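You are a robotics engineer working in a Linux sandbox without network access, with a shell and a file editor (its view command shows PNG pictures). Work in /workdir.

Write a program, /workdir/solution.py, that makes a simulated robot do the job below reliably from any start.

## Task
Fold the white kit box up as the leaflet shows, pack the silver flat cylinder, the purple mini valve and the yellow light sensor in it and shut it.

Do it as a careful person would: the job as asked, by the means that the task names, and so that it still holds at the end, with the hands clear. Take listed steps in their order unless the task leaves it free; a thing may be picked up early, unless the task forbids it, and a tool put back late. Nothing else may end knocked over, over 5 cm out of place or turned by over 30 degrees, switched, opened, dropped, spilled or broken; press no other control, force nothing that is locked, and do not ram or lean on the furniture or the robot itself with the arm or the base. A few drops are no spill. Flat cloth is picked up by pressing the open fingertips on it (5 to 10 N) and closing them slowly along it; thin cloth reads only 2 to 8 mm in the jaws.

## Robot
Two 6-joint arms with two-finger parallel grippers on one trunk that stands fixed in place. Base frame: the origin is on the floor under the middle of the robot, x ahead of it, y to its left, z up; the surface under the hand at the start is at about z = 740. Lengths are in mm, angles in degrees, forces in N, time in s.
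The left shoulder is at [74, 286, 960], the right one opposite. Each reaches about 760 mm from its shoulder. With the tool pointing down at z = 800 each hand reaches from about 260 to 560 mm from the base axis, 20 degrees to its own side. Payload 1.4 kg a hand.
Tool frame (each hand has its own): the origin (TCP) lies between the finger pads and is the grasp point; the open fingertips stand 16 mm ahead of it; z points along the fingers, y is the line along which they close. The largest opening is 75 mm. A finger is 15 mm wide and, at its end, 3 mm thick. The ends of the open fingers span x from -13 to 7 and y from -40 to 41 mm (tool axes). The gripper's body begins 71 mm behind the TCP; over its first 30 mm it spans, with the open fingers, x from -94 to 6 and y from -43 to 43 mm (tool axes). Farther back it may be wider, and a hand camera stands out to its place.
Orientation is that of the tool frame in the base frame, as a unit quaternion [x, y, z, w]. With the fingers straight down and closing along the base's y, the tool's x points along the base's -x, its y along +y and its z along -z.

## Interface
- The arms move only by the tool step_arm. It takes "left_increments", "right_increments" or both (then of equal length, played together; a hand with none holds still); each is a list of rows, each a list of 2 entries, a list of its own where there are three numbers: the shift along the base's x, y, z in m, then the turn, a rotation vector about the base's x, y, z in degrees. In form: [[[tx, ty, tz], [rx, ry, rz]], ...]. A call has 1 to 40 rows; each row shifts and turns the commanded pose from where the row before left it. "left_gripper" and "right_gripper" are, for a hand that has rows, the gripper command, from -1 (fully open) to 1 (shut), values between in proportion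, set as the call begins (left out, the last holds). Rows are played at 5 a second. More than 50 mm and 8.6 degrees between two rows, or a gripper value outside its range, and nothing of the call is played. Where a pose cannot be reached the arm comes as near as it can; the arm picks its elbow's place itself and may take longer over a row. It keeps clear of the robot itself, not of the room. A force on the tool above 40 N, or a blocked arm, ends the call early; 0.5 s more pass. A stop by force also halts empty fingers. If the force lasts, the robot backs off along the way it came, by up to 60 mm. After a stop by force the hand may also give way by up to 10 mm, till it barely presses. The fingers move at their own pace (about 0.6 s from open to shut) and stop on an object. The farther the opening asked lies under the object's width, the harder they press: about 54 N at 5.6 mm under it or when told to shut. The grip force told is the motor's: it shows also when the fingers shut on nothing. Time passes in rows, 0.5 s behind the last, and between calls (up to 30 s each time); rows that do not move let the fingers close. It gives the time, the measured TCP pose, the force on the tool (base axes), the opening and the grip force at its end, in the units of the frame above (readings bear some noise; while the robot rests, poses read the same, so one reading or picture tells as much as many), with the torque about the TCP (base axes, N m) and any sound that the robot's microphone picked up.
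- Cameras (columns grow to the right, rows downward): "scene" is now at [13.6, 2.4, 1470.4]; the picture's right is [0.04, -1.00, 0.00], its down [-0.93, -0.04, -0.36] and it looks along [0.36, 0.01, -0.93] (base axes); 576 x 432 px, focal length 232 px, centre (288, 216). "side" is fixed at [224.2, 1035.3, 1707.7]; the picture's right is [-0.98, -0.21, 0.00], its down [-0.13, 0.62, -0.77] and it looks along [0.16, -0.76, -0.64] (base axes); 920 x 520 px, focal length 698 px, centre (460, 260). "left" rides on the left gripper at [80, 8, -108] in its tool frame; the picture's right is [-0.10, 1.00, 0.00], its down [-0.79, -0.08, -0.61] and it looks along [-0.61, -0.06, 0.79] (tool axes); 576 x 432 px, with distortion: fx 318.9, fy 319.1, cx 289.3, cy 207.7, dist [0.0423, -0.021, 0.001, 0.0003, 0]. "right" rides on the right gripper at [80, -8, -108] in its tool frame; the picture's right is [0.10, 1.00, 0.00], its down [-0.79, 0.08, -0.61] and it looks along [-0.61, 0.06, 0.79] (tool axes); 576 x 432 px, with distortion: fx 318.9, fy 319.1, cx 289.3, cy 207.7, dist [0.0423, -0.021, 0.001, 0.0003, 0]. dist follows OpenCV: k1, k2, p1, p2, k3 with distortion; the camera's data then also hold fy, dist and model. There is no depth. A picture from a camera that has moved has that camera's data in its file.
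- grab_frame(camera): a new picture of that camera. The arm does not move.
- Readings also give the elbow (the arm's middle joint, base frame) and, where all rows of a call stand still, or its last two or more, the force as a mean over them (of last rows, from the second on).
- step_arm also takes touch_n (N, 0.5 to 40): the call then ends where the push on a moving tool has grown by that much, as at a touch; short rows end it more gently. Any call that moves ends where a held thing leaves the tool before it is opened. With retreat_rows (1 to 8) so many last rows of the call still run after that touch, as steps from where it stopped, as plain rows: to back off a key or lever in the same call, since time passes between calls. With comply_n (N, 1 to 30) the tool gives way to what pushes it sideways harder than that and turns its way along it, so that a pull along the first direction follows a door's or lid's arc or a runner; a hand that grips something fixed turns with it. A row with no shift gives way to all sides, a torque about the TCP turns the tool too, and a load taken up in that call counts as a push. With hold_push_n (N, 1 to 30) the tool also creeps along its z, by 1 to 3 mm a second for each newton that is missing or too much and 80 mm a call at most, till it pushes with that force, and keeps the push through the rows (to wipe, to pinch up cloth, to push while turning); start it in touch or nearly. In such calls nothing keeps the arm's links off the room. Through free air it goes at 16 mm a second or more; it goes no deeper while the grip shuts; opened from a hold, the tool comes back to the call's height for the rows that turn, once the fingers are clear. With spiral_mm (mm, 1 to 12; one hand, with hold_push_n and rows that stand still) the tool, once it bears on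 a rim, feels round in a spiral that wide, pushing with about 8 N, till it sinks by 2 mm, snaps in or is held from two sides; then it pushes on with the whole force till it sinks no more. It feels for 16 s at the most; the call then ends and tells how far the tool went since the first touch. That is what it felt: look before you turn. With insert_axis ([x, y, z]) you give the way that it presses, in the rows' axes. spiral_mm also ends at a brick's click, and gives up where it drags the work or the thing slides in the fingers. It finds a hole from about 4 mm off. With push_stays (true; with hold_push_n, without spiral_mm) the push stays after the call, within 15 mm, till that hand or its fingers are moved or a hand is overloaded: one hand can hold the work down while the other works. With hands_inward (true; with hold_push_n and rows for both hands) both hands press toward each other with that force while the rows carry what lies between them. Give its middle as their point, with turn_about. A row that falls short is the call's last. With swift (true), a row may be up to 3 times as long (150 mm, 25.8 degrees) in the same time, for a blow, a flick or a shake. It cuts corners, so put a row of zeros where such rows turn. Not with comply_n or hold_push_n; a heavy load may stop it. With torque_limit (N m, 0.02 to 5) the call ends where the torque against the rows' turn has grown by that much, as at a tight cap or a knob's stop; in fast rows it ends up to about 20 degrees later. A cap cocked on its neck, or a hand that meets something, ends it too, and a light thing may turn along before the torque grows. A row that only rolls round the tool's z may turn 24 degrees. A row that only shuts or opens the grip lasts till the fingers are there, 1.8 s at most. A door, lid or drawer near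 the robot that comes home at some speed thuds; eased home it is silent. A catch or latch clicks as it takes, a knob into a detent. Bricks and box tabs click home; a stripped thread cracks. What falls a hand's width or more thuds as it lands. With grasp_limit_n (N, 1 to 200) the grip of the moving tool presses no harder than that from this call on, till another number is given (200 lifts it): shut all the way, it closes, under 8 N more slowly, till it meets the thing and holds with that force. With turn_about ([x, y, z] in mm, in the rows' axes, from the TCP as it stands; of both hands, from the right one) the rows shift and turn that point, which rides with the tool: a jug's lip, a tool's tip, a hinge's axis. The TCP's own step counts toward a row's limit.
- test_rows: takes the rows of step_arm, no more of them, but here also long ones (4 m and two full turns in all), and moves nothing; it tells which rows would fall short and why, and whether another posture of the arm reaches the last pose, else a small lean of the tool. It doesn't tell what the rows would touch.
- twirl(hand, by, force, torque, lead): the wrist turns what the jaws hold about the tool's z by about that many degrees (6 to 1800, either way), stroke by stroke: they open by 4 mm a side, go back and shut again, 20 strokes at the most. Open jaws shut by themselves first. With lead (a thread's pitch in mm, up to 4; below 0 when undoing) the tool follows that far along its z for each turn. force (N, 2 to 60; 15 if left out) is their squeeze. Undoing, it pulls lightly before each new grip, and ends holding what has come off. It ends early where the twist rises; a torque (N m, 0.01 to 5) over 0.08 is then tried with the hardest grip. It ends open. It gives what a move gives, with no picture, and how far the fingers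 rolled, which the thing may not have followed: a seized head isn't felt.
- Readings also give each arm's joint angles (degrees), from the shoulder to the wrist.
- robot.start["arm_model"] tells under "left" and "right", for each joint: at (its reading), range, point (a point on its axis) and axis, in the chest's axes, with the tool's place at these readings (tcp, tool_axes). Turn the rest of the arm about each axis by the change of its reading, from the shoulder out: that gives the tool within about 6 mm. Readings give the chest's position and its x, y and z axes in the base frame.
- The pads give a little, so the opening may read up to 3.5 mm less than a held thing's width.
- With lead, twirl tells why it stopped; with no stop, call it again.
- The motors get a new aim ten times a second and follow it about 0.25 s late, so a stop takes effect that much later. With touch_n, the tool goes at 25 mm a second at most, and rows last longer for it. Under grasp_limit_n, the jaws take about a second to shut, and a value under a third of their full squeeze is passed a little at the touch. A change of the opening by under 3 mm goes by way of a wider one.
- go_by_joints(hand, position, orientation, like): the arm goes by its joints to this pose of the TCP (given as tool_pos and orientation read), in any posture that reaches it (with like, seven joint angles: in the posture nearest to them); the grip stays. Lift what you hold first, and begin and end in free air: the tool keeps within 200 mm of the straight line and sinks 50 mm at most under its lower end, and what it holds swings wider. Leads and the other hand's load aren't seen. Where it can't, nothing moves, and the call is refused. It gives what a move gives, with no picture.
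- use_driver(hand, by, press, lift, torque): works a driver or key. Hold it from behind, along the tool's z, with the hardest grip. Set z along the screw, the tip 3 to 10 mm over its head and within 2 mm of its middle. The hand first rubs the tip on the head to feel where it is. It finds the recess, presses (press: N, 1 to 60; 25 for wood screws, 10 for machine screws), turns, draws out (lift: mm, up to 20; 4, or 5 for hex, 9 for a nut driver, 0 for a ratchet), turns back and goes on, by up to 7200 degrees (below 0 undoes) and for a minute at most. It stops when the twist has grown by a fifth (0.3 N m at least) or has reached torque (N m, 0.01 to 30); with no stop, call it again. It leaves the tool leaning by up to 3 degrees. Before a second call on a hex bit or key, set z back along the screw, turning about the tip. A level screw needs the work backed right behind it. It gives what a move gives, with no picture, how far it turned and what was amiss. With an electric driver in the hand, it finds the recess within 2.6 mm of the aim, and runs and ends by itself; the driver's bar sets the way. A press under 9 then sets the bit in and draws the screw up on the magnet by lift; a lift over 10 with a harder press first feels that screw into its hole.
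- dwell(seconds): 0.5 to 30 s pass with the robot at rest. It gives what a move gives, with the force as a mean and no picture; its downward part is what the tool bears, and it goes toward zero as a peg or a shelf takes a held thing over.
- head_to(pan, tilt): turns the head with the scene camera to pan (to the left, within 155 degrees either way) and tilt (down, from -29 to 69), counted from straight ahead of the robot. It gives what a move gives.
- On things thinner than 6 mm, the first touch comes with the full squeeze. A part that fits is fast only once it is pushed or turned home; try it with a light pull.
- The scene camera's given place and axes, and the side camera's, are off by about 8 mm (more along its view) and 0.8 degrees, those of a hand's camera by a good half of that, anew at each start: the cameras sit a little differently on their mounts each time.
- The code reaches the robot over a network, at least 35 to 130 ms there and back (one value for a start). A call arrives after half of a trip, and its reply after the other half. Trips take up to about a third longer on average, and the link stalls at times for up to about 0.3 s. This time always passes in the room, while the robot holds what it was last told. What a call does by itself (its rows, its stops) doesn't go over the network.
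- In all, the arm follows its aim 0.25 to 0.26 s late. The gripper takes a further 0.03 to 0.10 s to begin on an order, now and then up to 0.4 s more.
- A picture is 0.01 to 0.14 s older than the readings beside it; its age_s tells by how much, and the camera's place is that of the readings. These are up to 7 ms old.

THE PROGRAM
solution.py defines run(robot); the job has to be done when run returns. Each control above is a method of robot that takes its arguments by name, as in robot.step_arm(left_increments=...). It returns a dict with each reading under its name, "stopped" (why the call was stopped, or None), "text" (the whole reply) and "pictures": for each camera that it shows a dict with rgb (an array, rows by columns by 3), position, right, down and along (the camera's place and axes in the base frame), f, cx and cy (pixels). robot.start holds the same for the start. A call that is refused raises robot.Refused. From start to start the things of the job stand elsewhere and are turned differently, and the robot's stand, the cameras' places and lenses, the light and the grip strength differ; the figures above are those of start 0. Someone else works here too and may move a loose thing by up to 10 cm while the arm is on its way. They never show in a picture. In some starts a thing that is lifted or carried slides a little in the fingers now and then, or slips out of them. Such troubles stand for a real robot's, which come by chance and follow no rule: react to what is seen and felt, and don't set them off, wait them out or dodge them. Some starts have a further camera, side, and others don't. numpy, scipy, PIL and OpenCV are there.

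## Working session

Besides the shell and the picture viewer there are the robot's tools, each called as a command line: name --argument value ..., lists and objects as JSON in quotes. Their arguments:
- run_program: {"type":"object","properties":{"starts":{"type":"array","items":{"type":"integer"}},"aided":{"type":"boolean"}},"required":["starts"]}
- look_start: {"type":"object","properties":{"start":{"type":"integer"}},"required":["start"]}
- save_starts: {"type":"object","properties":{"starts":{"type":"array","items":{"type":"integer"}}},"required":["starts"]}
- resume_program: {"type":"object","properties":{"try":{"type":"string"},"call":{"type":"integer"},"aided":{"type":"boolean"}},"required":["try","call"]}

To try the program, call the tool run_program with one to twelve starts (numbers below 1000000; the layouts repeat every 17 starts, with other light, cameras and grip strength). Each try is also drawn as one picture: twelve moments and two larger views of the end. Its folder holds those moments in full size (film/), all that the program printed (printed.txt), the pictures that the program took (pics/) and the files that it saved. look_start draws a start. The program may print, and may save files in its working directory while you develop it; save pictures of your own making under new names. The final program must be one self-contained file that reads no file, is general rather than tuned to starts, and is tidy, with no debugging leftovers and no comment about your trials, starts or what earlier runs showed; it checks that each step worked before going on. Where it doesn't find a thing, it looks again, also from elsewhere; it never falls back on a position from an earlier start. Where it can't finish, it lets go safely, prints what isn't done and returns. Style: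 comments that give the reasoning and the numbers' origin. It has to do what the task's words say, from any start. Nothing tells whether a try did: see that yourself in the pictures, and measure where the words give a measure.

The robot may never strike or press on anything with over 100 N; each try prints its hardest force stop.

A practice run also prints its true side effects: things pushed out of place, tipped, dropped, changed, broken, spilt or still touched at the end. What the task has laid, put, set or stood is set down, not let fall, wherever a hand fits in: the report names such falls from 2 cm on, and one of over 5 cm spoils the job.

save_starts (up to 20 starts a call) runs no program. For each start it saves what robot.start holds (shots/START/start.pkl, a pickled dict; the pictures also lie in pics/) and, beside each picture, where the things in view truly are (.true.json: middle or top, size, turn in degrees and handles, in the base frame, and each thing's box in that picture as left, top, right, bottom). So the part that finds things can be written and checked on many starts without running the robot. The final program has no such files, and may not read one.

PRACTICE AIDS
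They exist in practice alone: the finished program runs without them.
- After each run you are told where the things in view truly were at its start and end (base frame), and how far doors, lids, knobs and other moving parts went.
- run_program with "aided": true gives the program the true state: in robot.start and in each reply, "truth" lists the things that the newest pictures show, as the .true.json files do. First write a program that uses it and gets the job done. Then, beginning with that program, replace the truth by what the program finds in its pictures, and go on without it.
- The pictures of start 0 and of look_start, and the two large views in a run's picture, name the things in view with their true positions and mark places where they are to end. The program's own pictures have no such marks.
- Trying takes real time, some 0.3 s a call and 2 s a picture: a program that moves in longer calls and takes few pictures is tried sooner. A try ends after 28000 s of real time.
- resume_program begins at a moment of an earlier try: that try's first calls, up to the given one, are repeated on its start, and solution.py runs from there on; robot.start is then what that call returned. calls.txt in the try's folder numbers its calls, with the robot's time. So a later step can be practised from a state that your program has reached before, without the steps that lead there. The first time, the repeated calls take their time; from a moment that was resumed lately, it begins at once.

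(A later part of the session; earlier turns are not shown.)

```bash
cd /workdir && cat src/4_arm.py src/5_bench.py
```

```text
# ---------------------------------------------------------------------------------------------
# A soft arm: where it truly is, and what to command to get it somewhere with a given push
# ---------------------------------------------------------------------------------------------
# The figures were identified from the arms' readings and from their cameras' views of the blank.

STIFFNESS = np.array([80, 80, 80, 10, 10, 10.0])            # N m per radian of each joint's servo
FRICTION = np.array([0.25, 1.25, 0.75, 0.55, 0.55, 0.55])   # degrees by which it trails its command
GIVE = np.array([0.06, 0.025, 0.045, 0.22, 0.23, 0.08])     # degrees per N m that readings miss
PLAY = np.array([0.155, -0.07, 0.19, 0.2, 0.21, 0.05])      # backlash, taken up by the load
SAG = rot_y(-0.78)                                          # lean of the whole arm on its mount
# What differs between starts: six joint zeros, the shoulder's place, and the camera's shift and
# turn on its mount. These are their expected sizes.
ERROR_SIZES = np.array([0.8, 0.4, 0.6, 3, 3, 3, 4, 4, 4, 6, 4, 7, 0.5, 0.5, 0.5])
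FINGER_ENDS = np.array([[4.6, 38.7, TIP], [4.6, -38.7, TIP]])   # open fingers' corners, tool axes


def fractions(n, ease):
    """n equal steps; easing splits the last, since the arm overshoots a sudden stop."""
    return (np.r_[np.arange(1, n), n - 0.45, n - 0.15, n] if ease else np.arange(1, n + 1)) / n


class Arm:
    """Way points are (p, R) or (p, R, force) and refer to the working point, set with use()."""

    def __init__(self, hand, start):
        self.hand = hand
        self.point = np.array([0, 0, TIP])
        self.errors = np.zeros(len(ERROR_SIZES))
        self.sights, self.brightest, self.finger_pixels = [], 0, None
        self.q = self.command = self.joints(start)
        self.read(start)
        self.let_rest()
        self.lens = View(start['pictures'][hand])
        axes = Rotation.from_quat(start[hand + '_orientation']).as_matrix()
        self.mount = np.array([80, 8 * SIDE[hand], -108.0]), axes.T @ self.lens.R

    def joints(self, reply):
        """Both the joint readings and the pose are rounded, so the mean of the two is better."""
        told = np.delete(np.array(reply[self.hand + '_joint angles'], float), 2)
        q = inverse(self.hand, np.array(reply[self.hand + '_tool_pos'], float),
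                    Rotation.from_quat(reply[self.hand + '_orientation']).as_matrix())
        return told if q is None or abs(q - told).max() > 0.7 else (q + told) / 2

    def read(self, reply):
        """The push on the working point follows from how far the joints lag beyond friction."""
        q = self.joints(reply)
        slid = np.where(abs(q - self.q) > 0.25, np.sign(q - self.q), 0)
        trust = 1 / (FRICTION * np.where(slid == 0, 0.7, 0.4) + 0.05)
        lag = self.command - q - 0.8 * slid * FRICTION
        self.load = np.linalg.lstsq(self.lag_per_newton(q) * trust[:, None], lag * trust, rcond=None)[0]
        self.q, self.gap = q, reply[self.hand + '_finger_gap']

    def let_rest(self):
        """Aim at where the arm is, without any push."""
        self.goal, self.way, self.trim = self.q, np.zeros(6), np.zeros(6)
        self.force = self.load = ZERO
        self.aim = self.tip()

    def use(self, point):
        p, R = self.aim
        self.aim, self.point = (p + R @ (point - self.point), R), np.array(point, float)

    def jacobian(self, q, point):
        _, R, J = forward(self.hand, q)
        return J[:3] + np.cross(J[3:].T, R @ point).T

    def lag_per_newton(self, q):
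        return np.degrees(self.jacobian(q, self.point).T / 1000 / STIFFNESS[:, None])

    def bend(self, q, force):
        """What the joints give beyond their readings, under the arm's own weight and a push."""
        hand_weight = 14 * self.jacobian(q, [-40, -4 * SIDE[self.hand], -110])[2]
        torque = (hand_weight + self.jacobian(q, self.point).T @ force) / 1000
        forearm = 4 * sin(q[1] + q[2])
        torque[1:3] -= [5 * sin(q[1]) + forearm, forearm]
        return -GIVE * torque - PLAY * np.tanh(torque / 0.28)

    def bent_pose(self, bent, errors):
        p, R, _ = forward(self.hand, bent + errors[:6])
        base = shoulder(self.hand)
        return base + errors[6:9] + SAG @ (p - base), SAG @ R

    def true_pose(self, q, force):
        return self.bent_pose(q + self.bend(q, force), self.errors)

    def camera(self, tcp, errors):
        p, R = tcp
        return p + R @ (self.mount[0] + errors[9:12]), R @ rotation(errors[12:]) @ self.mount[1]

    def tip(self):
        p, R = self.true_pose(self.q, self.load)
        return p + R @ self.point, R

    def solve(self, p, R, force=ZERO):
        """The readings at which the working point truly has this pose."""
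        base = shoulder(self.hand)
        q = inverse(self.hand, base + SAG.T @ (p - R @ self.point - base - self.errors[6:9]), SAG.T @ R)
        if q is None or (q < JOINT_RANGE[:, 0] - 2).any() or (q > JOINT_RANGE[:, 1]).any():
            raise Setback(f'a pose is beyond the reach of the {self.hand} arm')
        q = q - self.errors[:6]
        return q - self.bend(q, force)

    def lead(self, q, force):
        """The command for q: ahead by each joint's friction and by the lag that gives the push."""
        step = (q - self.goal) / 0.2
        self.trim = self.trim * np.clip(1 - abs(step) / 10, 0, 1)
        self.way = np.clip(self.way + step, -1, 1)
        self.goal, self.force = q, force
        return q + self.way * FRICTION + self.trim + self.lag_per_newton(q) @ force

    def nudge(self):
        """One more command for the joints that came to rest off their goal in free air."""
        miss = self.goal - self.q
        lever = np.maximum(length(self.jacobian(self.q, self.point).T), 120)
        off = np.radians(abs(miss)) * lever > 0.7
        again = off & (np.sign(miss) == np.sign(self.way)) & (abs(self.way) > 0.9)
        self.trim = np.where(again, self.trim + miss, np.where(off, 0, self.trim))
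        self.way = np.where(off, np.sign(miss), self.way)
        return [self.lead(self.goal, self.force)]

    def line(self, way, step=25, turn=6):
        """Commands along straight lines, at most step mm, turn degrees and 4 N apart."""
        commands = []
        for point in way:
            p, R, force = (*point, ZERO)[:3]
            (p0, R0), force0 = self.aim, self.force
            spin = rotation_vector(R @ R0.T)
            n = int(np.ceil(max(1, length(p - p0) / step, length(spin) / turn,
                                length(force - force0) / 4)))
            for t in fractions(n, point is way[-1] and length(p - p0) / n > 8):
                push = force0 + t * (force - force0)
                q = self.solve(p0 + t * (p - p0), rotation(t * spin) @ R0, push)
                commands.append(self.lead(q, push))
            self.aim = (p, R)
        return commands

    def swing(self, p, R):
        """Commands along a straight line in joint angles, which never leaves their ranges."""
        q0, q1 = self.goal, self.solve(p, R)
        n = int(np.ceil(max(1, (abs(q1 - q0) / [4, 4, 5, 7, 7, 7]).max())))
        self.aim = (p, R)
        return [self.lead(q0 + t * (q1 - q0), ZERO) for t in fractions(n, True)]

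    def rows(self, commands):
        """The commands as rows of step_arm, within its 50 mm and 8.6 degrees."""
        rows, poses = [], [forward(self.hand, q) for q in (self.command, *commands)]
        for (p0, R0, _), (p1, R1, _) in zip(poses, poses[1:]):
            shift, spin = p1 - p0, rotation_vector(R1 @ R0.T)
            n = int(np.ceil(max(1, length(shift) / 48, length(spin) / 8.4)))
            rows += [[(shift / n / 1000).tolist(), (spin / n).tolist()]] * n
        return rows

    def add_sight(self, view, fit, lie):
        """Keep where the camera stood over the blank; lie numbers the blank's resting places."""
        to_box = np.kron(np.eye(2), fit.box.R.T)
        # No sight is trusted to better than 0.5 mm and 0.12 degrees.
        covariance = to_box @ fit.covariance @ to_box.T + np.diag([0.5**2] * 3 + [0.12**2] * 3)
        self.sights.append((lie, self.q + self.bend(self.q, ZERO),
                            fit.box.R.T @ (view.p - fit.box.p), fit.box.R.T @ view.R,
                            np.linalg.inv(np.linalg.cholesky(covariance))))
        self.brightest = np.maximum(self.brightest, view.light)
        self.finger_pixels = np.array([self.find_finger(end) for end in FINGER_ENDS])

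    def finger_mask(self):
        """The pixels that the open gripper takes up in its own camera's picture."""
        dark = np.uint8(self.brightest < 0.55 * np.percentile(self.brightest, 80))
        return cv2.dilate(dark, np.ones((7, 7), np.uint8)) > 0

    def fingers_view(self, errors):
        self.lens.p, self.lens.R = self.camera((ZERO, np.eye(3)), errors)
        return self.lens

    def find_finger(self, end):
        """The pixel of a finger's end. Only the fingers are dark in every picture."""
        view = self.fingers_view(0 * self.errors)
        guess = view.project(end)
        along = guess - view.project(end * [1, 1.03, 0.4])
        along /= length(along)
        across = np.array([-along[1], along[0]])
        a, b = np.arange(-60, 45, 0.25), np.arange(-55, 55, 0.25)
        pixels = guess + a[:, None, None] * along + b[None, :, None] * across
        grey = map_coordinates(self.brightest, [pixels[..., 1], pixels[..., 0]], order=1)
        pieces = label(grey < (np.percentile(grey, 3) + np.median(grey)) / 2)[0]
        finger = pieces == np.bincount(pieces[0][pieces[0] > 0], minlength=1).argmax()
        last = np.nonzero(finger.sum(1) >= 12)[0][-1]
        return guess + a[last] * along + b[finger[last - 8]].mean() * across

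    def misfit(self, errors, lies):
        """How badly these errors and places of the blank explain the sights, in expected sizes."""
        # The shoulder's x goes with the wrist pitch's zero, by 4 mm a degree.
        terms = [(errors - 4 * errors[3] * np.eye(len(errors))[6]) / ERROR_SIZES]
        for lie, bent, p, R, weight in self.sights:
            box, tcp = Box(*lies[lie]), self.bent_pose(bent, errors)
            camera_p, camera_R = self.camera(tcp, errors)
            seen = p + R @ camera_R.T @ (tcp[0] - camera_p)
            terms.append(weight @ np.r_[box.R.T @ (tcp[0] - box.p) - seen,
                                        rotation_vector(box.R.T @ camera_R @ R.T)])
        if self.finger_pixels is not None:
            shown = self.fingers_view(errors).project(FINGER_ENDS)
            terms.append((shown - self.finger_pixels).ravel() / 0.4)
        return np.hstack(terms)

    def set_errors(self, errors):
        self.errors = errors
        p, R = self.true_pose(self.goal, self.force)
        self.aim = (p + R @ self.point, R)


# ---------------------------------------------------------------------------------------------
# The robot's controls
# ---------------------------------------------------------------------------------------------

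class Mirror:
    """The robot as seen in a mirror at y = 0.

    Robot and blank are both symmetric, so a blank with its lid to the right is folded just as
    one with its lid to the left, with the hands swapped.
    """
    PLACE = np.array([1, -1, 1])

    def __init__(self, robot):
        self.robot, self.start = robot, self.reply(robot.start)

    @staticmethod
    def name(key):
        hand, bar, rest = key.partition('_')
        return OTHER.get(hand, hand) + bar + rest

    def reply(self, real):
        reply = {self.name(key): value for key, value in real.items()}
        for hand in SIDE:
            if hand + '_tool_pos' in reply:
                reply[hand + '_tool_pos'] = reply[hand + '_tool_pos'] * self.PLACE
                reply[hand + '_orientation'] = reply[hand + '_orientation'] * np.array([-1, 1, -1, 1])
        reply['pictures'] = {self.name(camera): self.picture(picture)
                             for camera, picture in real.get('pictures', {}).items()}
        return reply

    def picture(self, real):
        return {**real, **{key: real[key] * self.PLACE for key in ('position', 'down', 'along')},
                'right': real['right'] * -self.PLACE, 'rgb': real['rgb'][:, ::-1],
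                'cx': real['rgb'].shape[1] - 1 - real['cx'],
                'dist': real.get('dist', 0) * np.array([1, 1, 1, -1, 1])}

    def step_arm(self, **arguments):
        for key in arguments:
            if key.endswith('_increments'):
                arguments[key] = (np.array(arguments[key]) * [self.PLACE, -self.PLACE]).tolist()
        return self.reply(self.robot.step_arm(**{self.name(k): v for k, v in arguments.items()}))

    def grab_frame(self, camera):
        return self.reply(self.robot.grab_frame(camera=self.name(camera)))

    def dwell(self, seconds):
        return self.reply(self.robot.dwell(seconds=seconds))

    def head_to(self, pan, tilt):
        return self.reply(self.robot.head_to(pan=-pan, tilt=tilt))


class Rig:
    """Both arms and the cameras."""

    def __init__(self, robot):
        self.robot, self.refused = robot, robot.Refused
        self.arms = {hand: Arm(hand, robot.start) for hand in SIDE}
        self.clicks = 0

    def mirror(self):
        """Go on in the mirror. Joint angles count the same way on both arms."""
        self.robot, real = Mirror(self.robot), self.arms
        self.arms = {hand: Arm(hand, self.robot.start) for hand in SIDE}
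        for hand, arm in self.arms.items():
            arm.q, arm.command = real[OTHER[hand]].q, real[OTHER[hand]].command
            arm.let_rest()

    def take(self, reply):
        for arm in self.arms.values():
            arm.read(reply)
        self.clicks += sum(line.count('click') for line in reply['text'].split('\n')
                           if line.startswith('heard'))

    def play(self, plans, gaps=None, wait=1, **options):
        """Send each hand's commands, then wait rows for the arm and the jaws to get there."""
        rows = {hand: self.arms[hand].rows(commands) for hand, commands in plans.items()}
        count = max(map(len, rows.values())) + wait
        for hand in rows:
            rows[hand] += [[[0, 0, 0], [0, 0, 0]]] * (count - len(rows[hand]))
        options.update({hand + '_gripper': 1 - gap / 37.5 for hand, gap in (gaps or {}).items()})
        for first in range(0, count, 40):
            try:
                reply = self.robot.step_arm(**{hand + '_increments': rows[hand][first:first + 40]
                                               for hand in rows}, **options)
            except self.refused as refusal:
                raise Setback(str(refusal))
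            for hand, commands in plans.items():
                self.arms[hand].command = commands[-1]
            self.take(reply)
            if reply['stopped'] or 'out of reach' in reply['text']:
                # After a stop the robot takes both measured poses for its commands.
                for hand in SIDE if reply['stopped'] else plans:
                    self.arms[hand].command = self.arms[hand].q
                raise Setback(reply['stopped'] or 'an arm fell short of its pose')

    def move(self, hand, *way, step=25, turn=6, gap=None, wait=1, **options):
        self.play({hand: self.arms[hand].line(way, step, turn)},
                  None if gap is None else {hand: gap}, wait, **options)

    def swing(self, hand, point, gap=None):
        self.play({hand: self.arms[hand].swing(*point[:2])}, None if gap is None else {hand: gap})

    def pinch(self, hand, point, squeeze, step=25):
        """Shut the jaws, which under a force limit takes them seven rows; returns the opening."""
        self.move(hand, point, step=step, gap=0, wait=7, grasp_limit_n=squeeze)
        return self.arms[hand].gap

    def open(self, hand, gap, point=None):
        self.move(hand, point or self.arms[hand].aim, gap=gap, wait=3)

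    def settle(self, hand):
        """Bring the working point within 1.8 mm of its aim, in free air."""
        arm = self.arms[hand]
        for _ in range(3):
            if length(arm.tip()[0] - arm.aim[0]) > 1.8:
                self.play({hand: arm.nudge()})

    def dwell(self, seconds):
        self.take(self.robot.dwell(seconds=seconds))

    def picture(self, camera):
        view = View(self.robot.grab_frame(camera=camera)['pictures'][camera])
        if camera in SIDE:
            arm = self.arms[camera]
            tcp = arm.true_pose(arm.q, arm.load)
            view.p, view.R = arm.camera(tcp, arm.errors)
            view.pivot = tcp[0]
        return view


# ---------------------------------------------------------------------------------------------
# Getting about, looking and calibrating
# ---------------------------------------------------------------------------------------------

# Out to the sides, the hands are clear of the work and of the scene camera's view of it.
PARK = {hand: (np.array([109, 576 * s, 970.0]), tool(80 * s)) for hand, s in SIDE.items()}
# The first head pose shows the whole table; the others are for what is not seen from there.
HEAD_POSES = ((0, 60), (25, 55), (-25, 55), (0, 45), (0, 69))
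TABLE_MIDDLE = np.array([450.0, 0.0])


class Bench:
    """The rig with what it knows of the table and the box."""

    def __init__(self, robot):
        self.rig = Rig(robot)
        self.box = self.table = self.head = None
        self.scene_mount = (ZERO, np.eye(3))    # the scene camera's error, in its own axes
        self.lies, self.rough_lies = [], []     # the blank's places during calibration
        self.pins = {}                          # hand: where it presses the box down

    def at(self, point, R=DOWN, force=ZERO):
        return self.box.at(point, R, force)

    def where(self, hand):
        """The working point, in the box's axes."""
        return self.box.local(self.rig.arms[hand].tip()[0])

    def room(self, hand, p, R, gap=75):
        """How freely the hand stands with its fingertips at p: the least of the degrees left to
        its joints and half the millimetres to the table, the leaflet, the plate and the box."""
        room = joint_room(hand, p, R)
        if room < 0:
            return room
        points = hand_points(gap) @ R.T + p - TIP * R[:, 2]
        clear = min(self.table.clearance(points), points[:, 2].min() - TABLE + 8,
                    self.box.distance(points) + 8)
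        return min(room, clear / 2)

    def overhead(self, hand, p, R, height):
        """The pose lifted to a height, and drawn toward the shoulder if it is out of reach there."""
        inward = rot_z(heading(shoulder(hand) - p))[:, 0]
        for share, back in product((1, 0.75, 0.5), range(0, 240, 20)):
            lifted = np.r_[p[:2], max(p[2], TABLE + share * height)] + back * inward
            if joint_room(hand, lifted, R, self.rig.arms[hand].point) > 3:
                return lifted, R
        return p, R

    def lift_off(self, hand, height):
        """Commands that take off any push and then go up."""
        arm = self.rig.arms[hand]
        self.pins.pop(hand, None)
        p, R = arm.aim
        if p[2] > TABLE + height - 2 and not arm.force.any():
            return []
        return arm.line([(p, R), self.overhead(hand, p, R, min(height, p[2] - TABLE + 40)),
                         self.overhead(hand, p, R, height)])

    def rise(self, hand, height=90):
        commands = self.lift_off(hand, height)
        if commands:
            self.rig.play({hand: commands})

    def travel(self, hand, point, gap=None, height=90):
        """Go up to a safe height, swing across, and come down to the point."""
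        arm = self.rig.arms[hand]
        self.rise(hand, height)
        above = self.overhead(hand, *point[:2], height)
        commands = arm.swing(*above)
        if length(above[0] - point[0]) > 1:
            commands += arm.line([point])
        self.rig.play({hand: commands}, None if gap is None else {hand: gap})

    def safe_height(self):
        """40 mm over the highest card."""
        top = max(outline[:, 2].max() for outline in self.box.outlines()) if self.box else TABLE
        return max(130, top - TABLE + 40)

    def park(self, *hands):
        for hand in hands or SIDE:
            arm = self.rig.arms[hand]
            arm.use([0, 0, TIP])
            if length(arm.aim[0] - PARK[hand][0]) > 40:
                self.travel(hand, PARK[hand], 75, self.safe_height())

    def pin(self, hand, u, v, R, push, z=0):
        """Hold the box down with the shut fingers, on card that lies z above the table."""
        if self.pins.get(hand) == (u, v):
            return
        self.rise(hand)
        self.rig.arms[hand].use([2, 0, TIP])
        self.travel(hand, self.at([u, v, 90], R), 0)
        self.rig.move(hand, self.at([u, v, z + 14], R))
        self.rig.settle(hand)
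        self.rig.move(hand, self.at([u, v, z + 2], R), self.at([u, v, z + 3], R, -push * UP), step=4)
        self.pins[hand] = (u, v)

    def scene(self, head=HEAD_POSES[0]):
        if head != self.head:
            self.rig.robot.head_to(pan=head[0], tilt=head[1])
            self.rig.dwell(0.5)
            self.head = head
        view = self.rig.picture('scene')
        view.p, view.R = view.p + view.R @ self.scene_mount[0], view.R @ self.scene_mount[1]
        view.pivot = view.p if self.box is None else self.box.p
        return view

    def find_blank(self):
        """Find the flat blank anywhere on the table, and the table round it."""
        self.park()
        for head in HEAD_POSES:
            view = self.scene(head)
            box = view.find_box(None, TABLE_MIDDLE, 400, range(0, 360, 4))
            if box:
                self.box, self.table = box, Table(view, box)
                return
        raise Setback('the blank is not in sight')

    def find_box(self):
        """Find the box again, bent as it was last seen, after it has been moved."""
        self.park()
        x, y, yaw = self.box.place
        for head, reach, turn in zip(HEAD_POSES, (150, 300, 300, 300, 300), (45, 180, 180, 180, 180)):
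            box = self.scene(head).find_box(self.box.angle, np.array([x, y]), reach,
                                            yaw + np.arange(-turn, turn, 3))
            if box:
                self.box = box
                return
        raise Setback('the box is not in sight')

    def look(self, camera, *guesses):
        """Correct the box's place from a picture, and measure the hinges named in the guesses.

        A fit only finds edges near its start, so there is a guess for each likely outcome.
        """
        view = self.scene() if camera == 'scene' else self.rig.picture(camera)
        hinges = sorted({name for guess in guesses for name in guess})
        reaches = (5, 3, 2, 2) if camera == 'scene' else (14, 8, 5, 3)
        fit = max((view.fit(self.box.bent(guess), reaches, [6, 6, 1.5, 0.3, 0.3, 2] + [8] * len(hinges),
                            hinges) for guess in guesses or [{}]), key=lambda each: each.support)
        if len(fit.hits) < 40 or fit.share < 0.3:
            raise Setback('the box is not where it was')
        self.box = Box(*fit.box.place, fit.box.angle)
        return self.box.angle

    def first_sights(self, hand):
        """Poses from which the hand's camera sees the blank's middle, wherever it lies."""
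        middle = self.at([0, 70 + 50 * SIDE[hand], 0])[0]
        toward = heading(middle - shoulder(hand))
        poses = []
        for turn, roll in ((0, 0), (-35, 0), (35, 0), (0, 60), (0, -60), (-18, 30), (18, -30)):
            # The fingers leave the camera's view free round this line of the tool.
            options = [(middle - R @ [-30, 0, 150], R)
                       for R in (tool(toward + turn, tilt, roll) for tilt in (8, 16, 24, 32, 40))]
            poses += [pose for pose in options if self.room(hand, *pose) > 12][:1]
        return poses[:4]

    def working_sights(self, hand):
        """Poses round the blank with the wrist turned as it will be in the folding."""
        s = SIDE[hand]
        poses = [(self.box.p + [u, 70 + s * v, z], R) for u, v, z, R in (
            (-40, 150, 190, tool(-40 * s, 5)), (60, 160, 110, tool(-90 * s, 20)),
            (-110, 150, 100, tool(-90 * s, 20)), (-60, 230, 80, rot_x(-45 * s) @ DOWN),
            (60, 200, 70, rot_x(-35 * s) @ DOWN), (-60, 60, 90, rot_x(-20 * s) @ DOWN),
            (0, 40, 110, tool(-45 * s, 25, 60 * s)), (-40, 170, 70, tool(-30 * s, -5)))]
        return [pose for pose in poses if self.room(hand, *pose) > 4]

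    def calibrate(self, poses):
        """Fit both arms' errors, the blank's place and the scene camera to sights of the blank."""
        self.lies.append(self.box.place)
        self.rough_lies.append(self.box.place)
        for hand in ('right', 'left'):
            arm, planned, good = self.rig.arms[hand], poses(hand), 0
            for pose in planned:
                self.travel(hand, pose, 75, 70)
                view = self.rig.picture(hand)
                # Before its first sight the wrist may be 6 degrees off, too far for one fit.
                turns = [(0, 0)] + [(4, 0), (-4, 0), (0, 4), (0, -4)] * (good == 0)
                fit = max((view.fit(self.box.moved(np.r_[ZERO, turn, 0], view.pivot),
                                    (30, 20, 14, 10, 6, 4, 3), [20, 20, 20, 5, 5, 5]) for turn in turns),
                          key=lambda each: len(each.hits))
                if len(fit.hits) > 70 and fit.share > 0.55:
                    arm.add_sight(view, fit, len(self.lies) - 1)
                    self.adjust()
                    good += 1
            self.park(hand)
            if good < max(2, len(planned) / 2):
                raise Setback(f"the {hand} hand's camera does not make out the blank")
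        view = self.scene()
        view.pivot = view.p
        fit = view.fit(self.box, (14, 9, 5, 3, 2), [8, 8, 12, 0.8, 0.8, 0.8])
        if fit.share < 0.6:
            raise Setback('the blank has moved')
        turn = self.box.R @ fit.box.R.T
        p, R = self.box.p + turn @ (view.p - fit.box.p), turn @ view.R
        shift, axes = self.scene_mount
        self.scene_mount = (shift + axes @ view.R.T @ (p - view.p), axes @ view.R.T @ R)
        view.p, view.R = p, R
        self.table = Table(view, self.box)
        return True

    def adjust(self):
        arms, n = list(self.rig.arms.values()), len(ERROR_SIZES)

        def misfit(z):
            lies = z[2 * n:].reshape(-1, 3)
            # The scene camera puts the blank within about 12 mm and 1.5 degrees.
            return np.hstack([arm.misfit(errors, lies) for arm, errors in zip(arms, (z[:n], z[n:2 * n]))]
                             + [((lies - self.rough_lies) / [12, 12, 1.5]).ravel()])

        z = least_squares(misfit, np.hstack([arm.errors for arm in arms] + self.lies),
                          loss='soft_l1', f_scale=2, max_nfev=6).x
        for arm, errors in zip(arms, (z[:n], z[n:2 * n])):
            arm.set_errors(errors)
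        self.lies = list(z[2 * n:].reshape(-1, 3))
        self.box = Box(*self.lies[-1])

    def slide_spot(self, hand, path):
        """Where and how the hand can best press on the blank all along its path."""
        def poses(u, v, tilt, roll):
            spots = [box.at([u, v, CARD])[0] for box in (path[0], path[len(path) // 2], path[-1])]
            return [(p, tool(heading(p - shoulder(hand)), tilt, roll)) for p in spots]

        def merit(option):
            return min(min(self.room(hand, p + 8 * UP, R, 0), joint_room(hand, p + 60 * UP, R),
                           self.table.inside(*p[:2])[0] / 2, 12) for p, R in poses(*option))

        along = (200, 160) if hand == 'left' else (-20, -55)
        return max(product((0, -50, 50), along, (10, 20, 30, 40), (0, 70, -70)), key=merit)

    def slide(self, goal):
        """Slide the open blank to goal under both hands' shut fingers, which grip it better than
        the table does. Returns whether it lies there."""
        if self.lies_at(goal):
            return True
        start, arms = self.box.place, self.rig.arms
        way = np.r_[goal[:2] - start[:2], wrap(goal[2] - start[2])]
        count = int(length(way * [1, 1, 4]) / 15) + 3
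        path = [Box(*(start + t * way)) for t in np.linspace(0, 1, count)]
        ways = {}
        for hand in SIDE:
            u, v, tilt, roll = self.slide_spot(hand, path)

            def axes(p):
                return tool(heading(p - shoulder(hand)), tilt, roll)

            self.pin(hand, u, v, self.box.R.T @ axes(self.at([u, v, 0])[0]), 8)
            spots = [box.at([*self.where(hand)[:2], CARD])[0] for box in path]
            # The table drags with about 3 N, which would leave a soft arm 20 mm behind.
            ways[hand] = [(p, axes(p), 3 * (p - last) / max(length(p - last), 3) - 8 * UP)
                          for last, p in zip(spots, spots[1:])]
        self.rig.play({hand: arms[hand].line(ways[hand], 15) for hand in SIDE})
        for _ in range(4):
            lags = {hand: (arm.aim[0] - arm.tip()[0]) * [1, 1, 0] for hand, arm in arms.items()}
            if max(map(length, lags.values())) < 3:
                break
            self.rig.play({hand: arm.line([(*arm.aim, arm.force + np.clip(0.15 * lags[hand], -2, 2))])
                           for hand, arm in arms.items()})
        self.rig.play({hand: arm.line([(arm.tip()[0], arm.aim[1], -8 * UP)])
                       for hand, arm in arms.items()})
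        self.box = Box(*goal, self.box.angle)
        for hand in SIDE:
            self.rise(hand)
        self.find_box()
        return self.lies_at(goal)

    def lies_at(self, goal, within=7):
        x, y, yaw = self.box.place - goal
        return abs(x) < within and abs(y) < 2 * within and abs(wrap(yaw)) < within / 3
```

```bash
cd /workdir && cat src/6_parts.py
```

```text
# ---------------------------------------------------------------------------------------------
# The three parts
# ---------------------------------------------------------------------------------------------

GRIP_HEIGHT = 4.5               # fingertips over the table in a grasp: just clear of any card
TILTS = (0, 10, -10, 20, -20, 30, 38)   # leans about the closing axis, which keep the pads flat
SLOTS = (44, -44, 0)            # u of the parts in the box: each leaves a finger's room beside it


class Packer(Bench):
    """Finds, grasps and sets down the parts."""

    def __init__(self, robot):
        super().__init__(robot)
        self.work_place = self.lid_place = None
        self.slots = {}         # part: its slot in the box
        self.held = None        # hand, part, tilt, the place it came from and the opening

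    def in_tray(self, place, margin=0):
        u, v, _ = self.box.local(np.r_[place[:2], TABLE])
        return abs(u) < 90 - margin and abs(v + 0.5) < 77 - margin

    def locate(self, name, view=None):
        """A part's (x, y, yaw). Shade on the card can pass for metal, so bare table comes first."""
        def on_table(x, y):
            return self.table.inside(x, y) > 5

        def off_box(x, y):
            u, v, _ = np.moveaxis(self.box.local(np.dstack([x, y, 0 * x])), 2, 0)
            return on_table(x, y) & ((abs(u) > 125) | (v < -115) | (v > 300))

        if view is None:
            self.park()
        for head in HEAD_POSES:
            if view is None or head != HEAD_POSES[0]:
                view = self.scene(head)
            for allowed in (off_box, on_table):
                place = view.find_part(name, TABLE_MIDDLE, 750, allowed)
                if place is not None:
                    return place
        raise Setback(f'the {name} is not in sight')

    def spy(self, hand, name, near, reach):
        """The part's place as the hand's camera sees it."""
        place = self.rig.picture(hand).find_part(name, near[:2], reach,
                                                 ignore=self.rig.arms[hand].finger_mask())
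        if place is None:
            raise Setback(f'the {name} is not where it was')
        return place

    def grips(self, hand, name, place, spare):
        """(room, tilt, R) of each way to have the fingers round a part, spare mm wider than it."""
        p, gap = np.r_[place[:2], TABLE + GRIP_HEIGHT + CARD * self.in_tray(place)], PARTS[name][1][1] + spare
        options = []
        for tilt, turn in product(TILTS, (0, 180)):
            R = tool(place[2] + turn, tilt)
            room = min(self.room(hand, p + z * UP, R, gap) for z in (0, 25, 50))
            if room > 3:
                options.append((min(room, 10), tilt, R))
        return options

    def drops(self, hand, name):
        """(room, tilt, R, place) of each way to set a part into a free slot of the box."""
        free = [u for u in SLOTS if u not in [at for part, at in self.slots.items() if part != name]]
        places = [np.r_[self.at([u, v, 0])[0][:2], self.box.place[2] + 90]
                  for u in free for v in (0, 15 * SIDE[hand])]
        return [(*grip, place) for place in places for grip in self.grips(hand, name, place, 8)]

    def pull_in(self, hand, name, place):
        """Draw a part that is too far for a grasp 70 mm nearer, under the shut fingers."""
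        toward = heading(place[:2] - shoulder(hand)[:2])
        R = max((tool(toward, tilt) for tilt in (20, 30, 40, 50)),
                key=lambda R: min(self.room(hand, np.r_[place[:2], TABLE + 20], R), 10))
        self.travel(hand, (np.r_[place[:2], TABLE + 20] - 60 * R[:, 2], R), 75, self.safe_height())
        top = np.r_[self.spy(hand, name, place, 110)[:2], TABLE + PARTS[name][1][2]]
        self.rig.move(hand, (top + 15 * UP, R), gap=0, wait=3)
        self.rig.settle(hand)
        self.rig.move(hand, (top, R), (top, R, -5 * UP), step=4)
        inward = -rot_z(toward)[:, 0]
        self.rig.move(hand, (top + 70 * inward, R, 2 * inward - 5 * UP), step=10)
        self.rig.move(hand, (self.rig.arms[hand].tip()[0], R))
        self.rise(hand)

    def pick(self, hand, name, place, merit):
        """Grasp the part, in the way that merit(room, tilt) likes best. It is looked at again from
        each new pose over it, since someone may have moved it."""
        arm, width = self.rig.arms[hand], PARTS[name][1][1]
        arm.use([0, 0, TIP])
        steady = False
        for looks in range(5):
            spare = 12 if self.in_tray(place) else 24
            options = self.grips(hand, name, place, spare)
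            if not options:
                self.pull_in(hand, name, place)
                return False
            _, tilt, R = max(options, key=lambda option: merit(*option[:2])
                             + np.trace(option[2].T @ arm.aim[1]) * (looks > 0))
            p = np.r_[place[:2], TABLE + CARD * self.in_tray(place)]
            turn = length(rotation_vector(R.T @ arm.aim[1]))
            if steady and turn < 22:
                break
            height = 55 if looks and turn < 45 and not self.in_tray(place) else self.safe_height()
            self.travel(hand, (p + 55 * UP - tilt * rot_z(heading(-R[:, 0]))[:, 0], R), 75, height)
            seen = self.spy(hand, name, place, 110)
            steady = length(seen[:2] - place[:2]) < 15 and abs(wrap(seen[2] - place[2], 180)) < 12
            place = seen
        else:
            raise Setback(f'the {name} does not show a steady place')
        self.rig.move(hand, (p + 32 * UP, R), gap=width + spare)
        self.rig.settle(hand)
        self.rig.move(hand, (p, R), (p, R, -3 * UP), step=6)
        floor = arm.tip()[0][2]
        if floor > p[2] + 10:
            raise Setback(f'a finger has landed on the {name}')
        grip = np.r_[p[:2], floor + GRIP_HEIGHT]
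        self.rig.move(hand, (grip, R))
        gap = self.rig.pinch(hand, (grip, R), 45)
        if gap < 12:
            raise Setback(f'the jaws missed the {name}')
        self.held = (hand, name, tilt, (grip, R), gap)
        self.rig.move(hand, (grip + 20 * UP, R), step=8)
        return True

    def put(self, p, R, height):
        """Carry the held part at that height and set it down, the fingertips ending at p."""
        hand, name, _, _, gap = self.held
        arm = self.rig.arms[hand]
        self.travel(hand, (p + 50 * UP, R), height=height)
        self.rig.move(hand, (p + 28 * UP, R))
        self.rig.settle(hand)
        if arm.gap < 12:
            raise Setback(f'the {name} has slipped out')
        # The push brings it flat on the floor even if it has slid or swung in the fingers.
        self.rig.move(hand, (p, R), (p, R, -3 * UP), step=6)
        self.held = None
        self.rig.open(hand, gap + 10, (np.r_[p[:2], max(p[2], arm.tip()[0][2])], R))
        self.rig.move(hand, self.overhead(hand, p, R, 30), self.overhead(hand, p, R, 60), step=15)

    def in_the_way(self, place, margin=0):
        """Whether a part there would be met by the blank as it slides, or by the low hands."""
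        p = np.r_[place[:2], TABLE]
        for where, (wide, front, back) in ((self.work_place, (175, -235, 345)),
                                           (self.lid_place, (125, -130, 430))):
            u, v, _ = Box(*where).local(p)
            if np.hypot(max(abs(u) - wide, 0), max(front - v, v - back, 0)) < 40 + margin:
                return True
        way = self.work_place - self.box.place
        return any(Box(*(self.box.place + t * way), self.box.angle).distance(p[None]) < 38 + 25 * t + margin
                   for t in np.linspace(0.1, 1, 10) if not self.tray_done())

    def tray_done(self):
        return self.box.angle['inner'] > 80

    def set_aside(self, name, place, others):
        """Move a part to the nearest bare place that is out of the way and easy to reach."""
        hand = self.nearer_hand(place)
        if not self.pick(hand, name, place, lambda room, tilt: room - abs(tilt) / 5):
            return
        tilt, origin = self.held[2], self.held[3][0]
        spots = [np.array([x, y * SIDE[hand]]) for x in range(200, 540, 20) for y in range(260, 640, 20)]
        for spot in sorted(spots, key=lambda spot: length(spot - origin[:2])):
            radial = spot - shoulder(hand)[:2]
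            if (250 < length(radial) < 420 and self.table.inside(*spot)[0] > 45
                    and all(length(spot - other[:2]) > 90 for other in others)
                    and not self.in_the_way(spot, 15)):
                # Lying along the arm's reach, it can later be grasped at any lean.
                p, R = np.r_[spot, TABLE + GRIP_HEIGHT], tool(heading(radial), tilt)
                if min(self.room(hand, p + z * UP, R) for z in (0, 55)) > 6:
                    return self.put(p, R, 50 if self.safe_height() < 140 else self.safe_height())
        raise Setback(f'there is no free place for the {name}')

    @staticmethod
    def nearer_hand(place):
        return 'left' if place[1] > 0 else 'right'

    def clear_the_way(self):
        """Set one part aside that lies in the way. Returns whether there was none."""
        self.park()
        view = self.scene()
        places = {name: self.locate(name, view) for name in PARTS}
        for name, place in places.items():
            if self.in_the_way(place):
                self.set_aside(name, place, [p for other, p in places.items() if other != name])
                return False
        return True

    def pack(self, name):
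        """Returns whether the part is seen to lie in the box."""
        place = self.locate(name)
        hand = self.nearer_hand(place)
        drops = self.drops(hand, name)

        def suits(drop, tilt):
            # The left hand reaches the far slot worst, so the right hand fills that one first.
            far = self.box.local(np.r_[drop[3][:2], TABLE])[0] * (hand == 'right')
            return drop[0] - abs(drop[1] - tilt) / 3 + far / 20

        def best(tilt):
            # Set down within 12 degrees of its lean in the grasp, a part lies flat to 7 mm.
            near = [drop for drop in drops if abs(drop[1] - tilt) <= 12]
            return max(near, key=lambda drop: suits(drop, tilt), default=None)

        def merit(room, tilt):
            return -99 if best(tilt) is None else room + suits(best(tilt), tilt) - abs(tilt) / 10

        if max((merit(*grip[:2]) for grip in self.grips(hand, name, place, 24)), default=0) < -90:
            self.set_aside(name, place, [self.locate(other) for other in PARTS
                                         if other != name and other not in self.slots])
            return False
        if not self.pick(hand, name, place, merit):
            return False
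        if best(self.held[2]) is None:
            raise Setback(f'the {name} is held at a lean that does not suit the box')
        _, _, R, slot = best(self.held[2])
        # The right hand comes in over the front wall, the left one over the raised lid.
        self.put(np.r_[slot[:2], TABLE + CARD + GRIP_HEIGHT], R,
                 90 if hand == 'right' else self.safe_height())
        self.rig.move(hand, self.overhead(hand, *self.rig.arms[hand].aim, 85))
        self.rig.open(hand, 75)
        if not self.in_tray(self.spy(hand, name, slot, 40), 18):
            return False
        self.slots[name] = min(SLOTS, key=lambda u: abs(u - self.box.local(np.r_[slot[:2], TABLE])[0]))
        return True
```

```bash
cd /workdir && sed -n 1,330p src/7_fold.py
```

```text
# ---------------------------------------------------------------------------------------------
# Folding
# ---------------------------------------------------------------------------------------------
# Way points are in the box's axes; the hinges' and edges' numbers are those of make_panels().
# Angles to fold to follow from how this card springs back: folded to 40, 90 or 150 degrees it
# comes to rest at about 13, 45 or 80, and 15 s of holding add another 9.

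def polar(angle):
    """Along and across a panel that has risen by angle about a hinge along v."""
    return np.array([cos(angle), 0, sin(angle)]), np.array([-sin(angle), 0, cos(angle)])


def inner_wall(angles, r=48.1):
    """The point r along the inner wall at these angles of front, top and inner, with the wall's
    direction and its normal."""
    total = np.cumsum(angles)
    ways = np.c_[0 * total, -cos(total), sin(total)]
    return np.array([-10, -81.5, 1.5]) + [48, 6.9, r] @ ways, ways[2], np.cross(ways[2], [1, 0, 0])


class Job(Packer):
    """Each step returns whether it is seen to have worked, and may be called again if not."""

    def expect(self, angles):
        self.box = self.box.bent(angles)

    def overhangs(self):
        return self.box.p[0] - 140 < self.table.edge + 2

    def over_side(self, s, v, guesses):
        """Bring the right hand's outer finger over a side's edge, look, and return its axes.

        The hand leans outward a little so that the inner finger stays off the card, and toward
        the lid so that its wrist stays clear of the other arm.
        """
        R = rot_y(8 if s > 0 else -6) @ tool(90, 20)
        self.rig.arms['right'].use([4, s * 28, TIP + 1])
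        self.travel('right', self.at([149 * s, v, 85], R), 56, 85)
        self.look('right', *[{named('side', s): angle} for angle in guesses])
        return R

    def loosen_side(self, s):
        """Break the side's crease, so that its edge stands off the table.

        A fingertip can't lift the short, stiff side while it lies flat. So the left hand pins the
        side, and the right one lifts the whole blank by its opposite edge, a lever five times as long.
        """
        rig, name, M = self.rig, named('side', s), np.array([-s, 1, 1])
        self.pin('left', 116 * s, 5, tool(-70 if s > 0 else -90, 30), 20)
        R = self.over_side(-s, -20, [self.box.angle[named('side', -s)]])
        offset = ZERO

        def to(p, force=ZERO):
            return self.at(M * p + offset, R, M * force)

        def arc(angle, press, lift):
            along, across = polar(angle)
            return to([-91.5, -20, 0] + 231.5 * along, lift * across - press * along)

        rig.move('right', to([150, -20, 22]))
        rig.settle('right')
        # A flat edge is only caught with the fingertip pressed on the table beside it.
        down = -UP * (self.box.angle[named('side', -s)] < 6)
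        rig.move('right', to([148, -20, 2] + 3 * down), to([148, -20, 2] + 2 * down, 4 * down), step=5)
        rig.move('right', to([139, -20, 2] + 2 * down, [-3, 0, 0] + 3 * down),
                 to([139, -20, 2] + 2 * down, [-6, 0, 0] + 2 * down), step=4)
        offset = np.clip(self.where('right') - M * [140, -20, 0], -6, 6) * [1, 1, 0]
        rig.move('right', arc(2, 6, 0.4), arc(5, 6, 1), step=5)
        rig.move('right', *[arc(a, 6, 1.5) for a in np.linspace(10, 40, 5)], step=12)
        rig.move('right', *[arc(a, 4, 0) for a in np.linspace(32, 10, 4)], arc(7, 2, 0), step=20)
        offset = ZERO
        rig.move('right', to([152, -20, 25]), to([150, -20, 85]), to([120, -130, 110]))
        self.rise('left', 80)
        self.travel('left', self.at([0, 160, 110], tool(-80, 30)))
        self.over_side(s, -45, (0, 14))
        self.travel('right', self.at([0, -150, 110], R))
        return self.box.angle[name] > 6

    def fold_side(self, s):
        """The pad carries the edge up, then pushes the wall in as far as the ears' roots allow."""
        rig, name, M = self.rig, named('side', s), np.array([s, 1, 1])
        self.pin('left', -15, 45, rot_x(-30) @ DOWN, 22)
        upright = self.over_side(s, -45, [self.box.angle[name]])
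        start = self.box.angle[name]

        def to(p, force=ZERO, lean=0):
            return self.at(M * p, rot_y(s * lean) @ upright, M * force)

        def edge(angle, press, lift):
            along, across = polar(angle)
            return to([91.5, -45, -6.5] + 48.5 * along - 1.5 * across, lift * across - press * along)

        def face(angle, r, push, lean=0):
            along, across = polar(angle)
            return to([91.5, -45, 1.5] + r * along - 1.5 * across, push * across, lean)

        rig.move('right', to([149, -45, 22]))
        rig.settle('right')
        if start < 6:       # a flat side that overhangs the table: the pad grips it by friction
            rig.move('right', to([148, -45, -3], -2 * UP), step=5)
            rig.move('right', to([138, -45, -3], [-3, 0, -2]), to([138, -45, -3], [-8, 0, -1]), step=4)
            rig.move('right', edge(8, 8, 2.5), edge(15, 7, 3.5), edge(23, 5, 4), step=4)
        elif start < 25:
            rig.move('right', to([148, -45, 1]), step=5)
            rig.move('right', to([138, -45, 1], [-1, 0, 0]), to([138, -45, 2], [-5, 0, 0]), step=4)
            rig.move('right', edge(20, 4, 2), step=6)
        rise = [edge(*each) for each in ((32, 3, 4), (45, 2, 4.5), (60, 1, 4.5), (75, 0, 4.5), (90, 0, 4.2))]
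        rig.move('right', *rise[int(np.clip((start - 25) / 15, 0, 4)):], step=6)
        rig.move('right', face(110, 39, 4), face(130, 38, 4.5, 5), face(145, 38, 9, 8), step=6)
        rig.dwell(20)
        rig.move('right', face(120, 42, 2, 5), face(95, 42, 0), face(70, 46, 0), step=10)
        self.rise('right', 85)
        # The ears' roots bear on the flat walls in the overfold and are left splayed out.
        self.expect({named(ear, s): -12 for ear in ('front ear', 'back ear')})
        return self.look('right', {name: 87}, {name: 65}, {name: 40}, {name: start})[name] > 80

    def fold_ear(self, hand, s):
        """Pinch the ear and wind it in with the wrist; a push would only tip the soft side over."""
        rig, t = self.rig, SIDE[hand]
        name, side, M = named('back ear' if t > 0 else 'front ear', s), named('side', s), np.array([s, t, 1])
        if self.pins.get(OTHER[hand]) != (-30, -106 * t):
            self.rise(OTHER[hand], 100)
            self.travel(hand, self.at([-30, 190 * t, 125], tool(-30 * t, 10)), height=100)
        self.pin(OTHER[hand], -30, -106 * t, rot_x(25 * t) @ DOWN, 15)
        rig.arms[hand].use([0, 0, TIP])

        def to(angle, z=35, wrist=None):
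            def along(a):
                return M * [-sin(a), cos(a), 0]
            hinge = M * [91.5 + 40 * cos(self.box.angle[side]), 78.3, z]
            # High over the far ear the hand has to lean to be in reach.
            R = tool(heading(-s * along(angle if wrist is None else wrist)), max(z - 60, 0) / 3 * (s > 0))
            return self.at(hinge + (42 if s > 0 else 36) * along(angle), R)

        # The wrist's roll doesn't span the whole fold, so it may start askew and draw the ear round.
        start = self.box.angle[name]
        wrist = next((a for a in np.arange(start, start + 70, 3)
                      if joint_room(hand, *to(start, 95, a)[:2]) > 10), start + 70)
        self.travel(hand, to(start, 95, wrist), 36)
        start = self.look(hand, {name: start, side: self.box.angle[side]})[name]
        rig.move(hand, to(start, 62, wrist))
        rig.settle(hand)
        rig.move(hand, to(start, 35, wrist), step=10)
        if self.where(hand)[2] > 44:
            raise Setback(f'a finger has landed on the {name}')
        rig.pinch(hand, to(wrist), 20)
        rig.move(hand, *[to(a) for a in np.linspace(wrist, 155, 13)[1:]], turn=7)
        rig.dwell(14)
        rig.move(hand, *[to(a) for a in np.linspace(155, 90, 6)[1:]], turn=7)
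        rig.open(hand, 36)
        rig.move(hand, to(90, 60), to(90, 95))
        # An ear short of square would stand in the way of its wall.
        return self.look(hand, *[{name: a, side: self.box.angle[side]} for a in (90, 72, 45, start)])[name] > 84

    def pin_for_front(self):
        if self.pins.get('left') != (0, 62):
            self.rise('left', 100)
            self.travel('right', self.at([0, -190, 130], rot_x(30) @ DOWN), height=100)
        self.pin('left', 0, 62, tool(-90, 34), 22)

    def loosen_front(self):
        """Lift the inner wall's free end by friction, so that the front wall stays off the table."""
        rig, R, offset = self.rig, rot_x(45) @ DOWN, ZERO
        self.pin_for_front()
        rig.arms['right'].use([1, -10, TIP])

        def to(v, z, force=ZERO):
            return self.at([-10, v, z], R, force)

        def arc(angle, press, lift):
            p, along, across = inner_wall([angle, 0, 0])
            return self.at(p + offset, R, lift * across - press * along)

        self.travel('right', to(-195, 90), 20)
        self.look('right')
        rig.move('right', to(-195, 22))
        rig.settle('right')
        rig.move('right', to(-194, 1), to(-194, 2, -4 * UP), step=5)
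        rig.move('right', to(-184, 2, [0, 3, -3]), to(-184, 2, [0, 8, -2]), step=4)
        offset = np.clip(self.where('right') - [-10, -184.5, 0], -6, 6) * [1, 1, 0]
        rig.move('right', arc(4, 8, 0.5), arc(10, 8, 1.5), step=5)
        rig.move('right', arc(20, 8, 2), arc(30, 7, 2), arc(45, 6, 2), step=8)
        rig.move('right', arc(35, 3, 1), arc(22, 1, 0), step=10)
        rig.move('right', to(-198, 35), to(-195, 90))
        return self.look('right', {'front': 14}, {'front': 0})['front'] > 7

    def raise_front(self):
        """With a finger under it, bring the front wall up against the ears and bend its top over."""
        rig, start = self.rig, self.box.angle['front']
        self.pin_for_front()
        rig.arms['right'].use([1, -10, TIP])

        def edge(angles, lean, push, short=0):
            p, _, across = inner_wall(angles)
            R = rot_x(lean) @ DOWN
            return self.at(p - 1.5 * across + R @ [0, -short, 11], R, push * across)

        def face(angles, push):
            p, _, across = inner_wall(angles, 37)
            return self.at(p - 1.5 * across, rot_x(10) @ DOWN, push * across)

        self.travel('right', self.at([-10, -198, 35 + start], rot_x(45) @ DOWN), 20, 60)
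        rig.move('right', edge([start, 0, 0], 40, 0, 8), step=8)
        rig.move('right', edge([start, 0, 0], 40, 0), edge([30, 6, 6], 32, 2), edge([45, 7, 7], 25, 2),
                 edge([60, 7, 7], 18, 2), edge([75, 7, 7], 10, 2), face([90, 7, 7], 2.2), step=8)
        rig.move('right', face([90, 20, 14], 3.5), face([90, 35, 25], 4), face([90, 50, 40], 4.5), step=6)
        rig.dwell(5)
        rig.move('right', face([90, 35, 25], 2), face([80, 25, 20], 1), face([60, 20, 15], 0),
                 face([40, 15, 10], 0), step=12)
        self.rise('right', 115)
        return self.look_at_front()['front'] > 35

    def look_at_front(self):
        self.rig.arms['right'].use([0, 0, TIP])
        self.travel('right', self.at([-10, -165, 130], rot_x(15) @ DOWN), 55, 115)
        return self.look('right', *[dict(zip(('front', 'top', 'inner'), angles)) for angles in (
            (14, 0, 0), (35, 10, 8), (52, 24, 18), (62, 36, 34), (68, 45, 55), (90, 76, 103))])

    def roll_front(self):
        """Roll the inner wall over the ears, and push its tabs into the floor's slots."""
        rig, arm = self.rig, self.rig.arms['right']
        self.pin_for_front()
        start = [self.box.angle[name] for name in ('front', 'top', 'inner')]

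        def face(angles, lean, push, short=0, up=0):
            p, _, across = inner_wall(angles, 37)
            return self.at(p - (1.5 + short + 5 * abs(across[1])) * across + up * UP,
                           rot_x(lean) @ DOWN, push * across)

        if start[2] < 80:
            # The inner finger lays the inner wall level; the outer one comes down outside the front.
            arm.use([1, 27.5, TIP])
            self.travel('right', face(start, 10, 0, 12, 35), 55, 115)
            rig.move('right', face(start, 10, 0, 10))
            rig.move('right', face(start, 10, 0), face([72, 30, 22], 10, 1), face([90, 36, 28], 8, 2), step=8)
            rig.move('right', face([90, 45, 35], 4, 3.5), face([90, 55, 45], 0, 4.5), step=6)
            # The jaws narrow as they sink, which wipes the inner wall down and back.
            for gap, z, push in ((44, 35, 5), (30, 20, 9), (30, 10, 7)):
                arm.use([1, -gap / 2, TIP])
                rig.move('right', self.at([-10, -85, z], DOWN, -push * UP), gap=gap, step=4, wait=2,
                         grasp_limit_n=200)
            arm.use([1, -5, TIP])
            rig.pinch('right', self.at([-10, -85, 10], DOWN, -UP), 40, step=4)
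            rig.open('right', 30, self.at([-10, -88, 12]))
            arm.use([1, 0, TIP])
        else:
            arm.use([1, 0, TIP])
            self.travel('right', self.at([-10, -78, 85]), 30)
        # The tabs now stand on their slots' rims. A light pinch lets the wall slide down into them.
        self.expect({'front': 90, 'top': 82, 'inner': 98})
        for squeeze in (12, 20):
            rig.move('right', self.at([-10, -80, 24]), gap=20)
            rig.settle('right')
            if rig.pinch('right', self.at([-10, -80, 24]), squeeze) < 5:
                break
            rig.move('right', self.at([-10, -80, 14], DOWN, -squeeze * UP), step=4)
            rig.move('right', arm.tip())
            if rig.clicks >= 2:
                break
        rig.open('right', 24)
        self.rise('right', 100)
        return self.look_at_front()['inner'] > 80 and rig.clicks >= 2

    def shift_tray(self):
        """Slide the tray by its front wall to where the left hand reaches both of the lid's wings."""
        rig = self.rig
        if self.lies_at(self.lid_place, 9):
            return True
        self.travel('left', self.at([0, 250, 130], rot_x(-45) @ DOWN), height=100)
        rig.arms['right'].use([1, 0, TIP])
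        self.travel('right', self.at([-10, -78, 85]), 30)
        self.look('right')
        rig.move('right', self.at([-10, -78, 26]))
        if rig.pinch('right', self.at([-10, -78, 26]), 25) < 5:
            raise Setback('the jaws missed the front wall')
        self.box = Box(*self.lid_place, self.box.angle)
        rig.move('right', self.at([-10, -78, 26]), step=12, turn=3)
        rig.settle('right')
        rig.open('right', 30)
        rig.move('right', self.at([-10, -78, 85]))
        self.look('right')
        return self.lies_at(self.lid_place, 9)

    def pin_for_lid(self):
        self.pin('right', 0, -30, tool(90, 20), 20)

    def look_at_lid(self, *guesses):
        """The scene camera sees the whole lid, of which the working hand sees only an edge."""
        return self.look('scene', *[{**{name: self.box.angle[name] for name in ('back', 'lid', 'flap')},
                                     **guess} for guess in guesses or [{}]])

    def loosen_lid(self):
        """Lift the flap's free end by friction, so that it stays off the table."""
        rig, R, offset = self.rig, rot_x(-45) @ DOWN, ZERO
        self.pin_for_lid()
        rig.arms['left'].use([1, 12, TIP])

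        def to(v, z, force=ZERO):
            return self.at([30, v, z] + offset, R, force)

        def arc(angle, press, lift):
            along, across = (way[[1, 0, 2]] for way in polar(angle))
            # The long strip bows as it rises, which shortens its chord.
            _, v, z = [0, 81.5, 1.5] + (242 - angle**2 / 250) * along
            return to(v, z, lift * across - press * along)

        self.travel('left', to(335, 90), 24)
        self.look('left')
        rig.move('left', to(335, 22))
        rig.settle('left')
        rig.move('left', to(331, 1), to(331, 2, -2 * UP), step=5)
        rig.move('left', to(323, 2, [0, -1, -1.5]), to(323, 2, [0, -3, -1.5]), to(323, 2, [0, -5, -1]), step=2)
        offset = np.clip(self.where('left') - [30, 323.5, 0], -6, 6) * [1, 1, 0]
        rig.move('left', arc(2, 5, 0.5), arc(5, 4.5, 1), step=5)
        rig.move('left', arc(12, 4, 1), arc(22, 3.5, 1), arc(32, 3.5, 1), step=12)
        rig.move('left', arc(22, 3, 0.5), arc(12, 2, 0), step=15)
        offset = ZERO
        rig.move('left', to(350, 45), to(345, 100))
        self.look('left', {'lid': 9}, {'lid': 0})
        return self.flap_height() > 15

    def flap_height(self):
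        return self.box.spot('flap', [0, 323.5, 0])[0][2] - TABLE

    def raise_lid(self):
        """Take the flap between the fingers and bring the back wall up square with the lid on it."""
        rig, arm = self.rig, self.rig.arms['left']
        self.pin_for_lid()
        arm.use([1, 20, TIP])
        start = np.array([self.box.angle[name] for name in ('back', 'lid', 'flap')])
```

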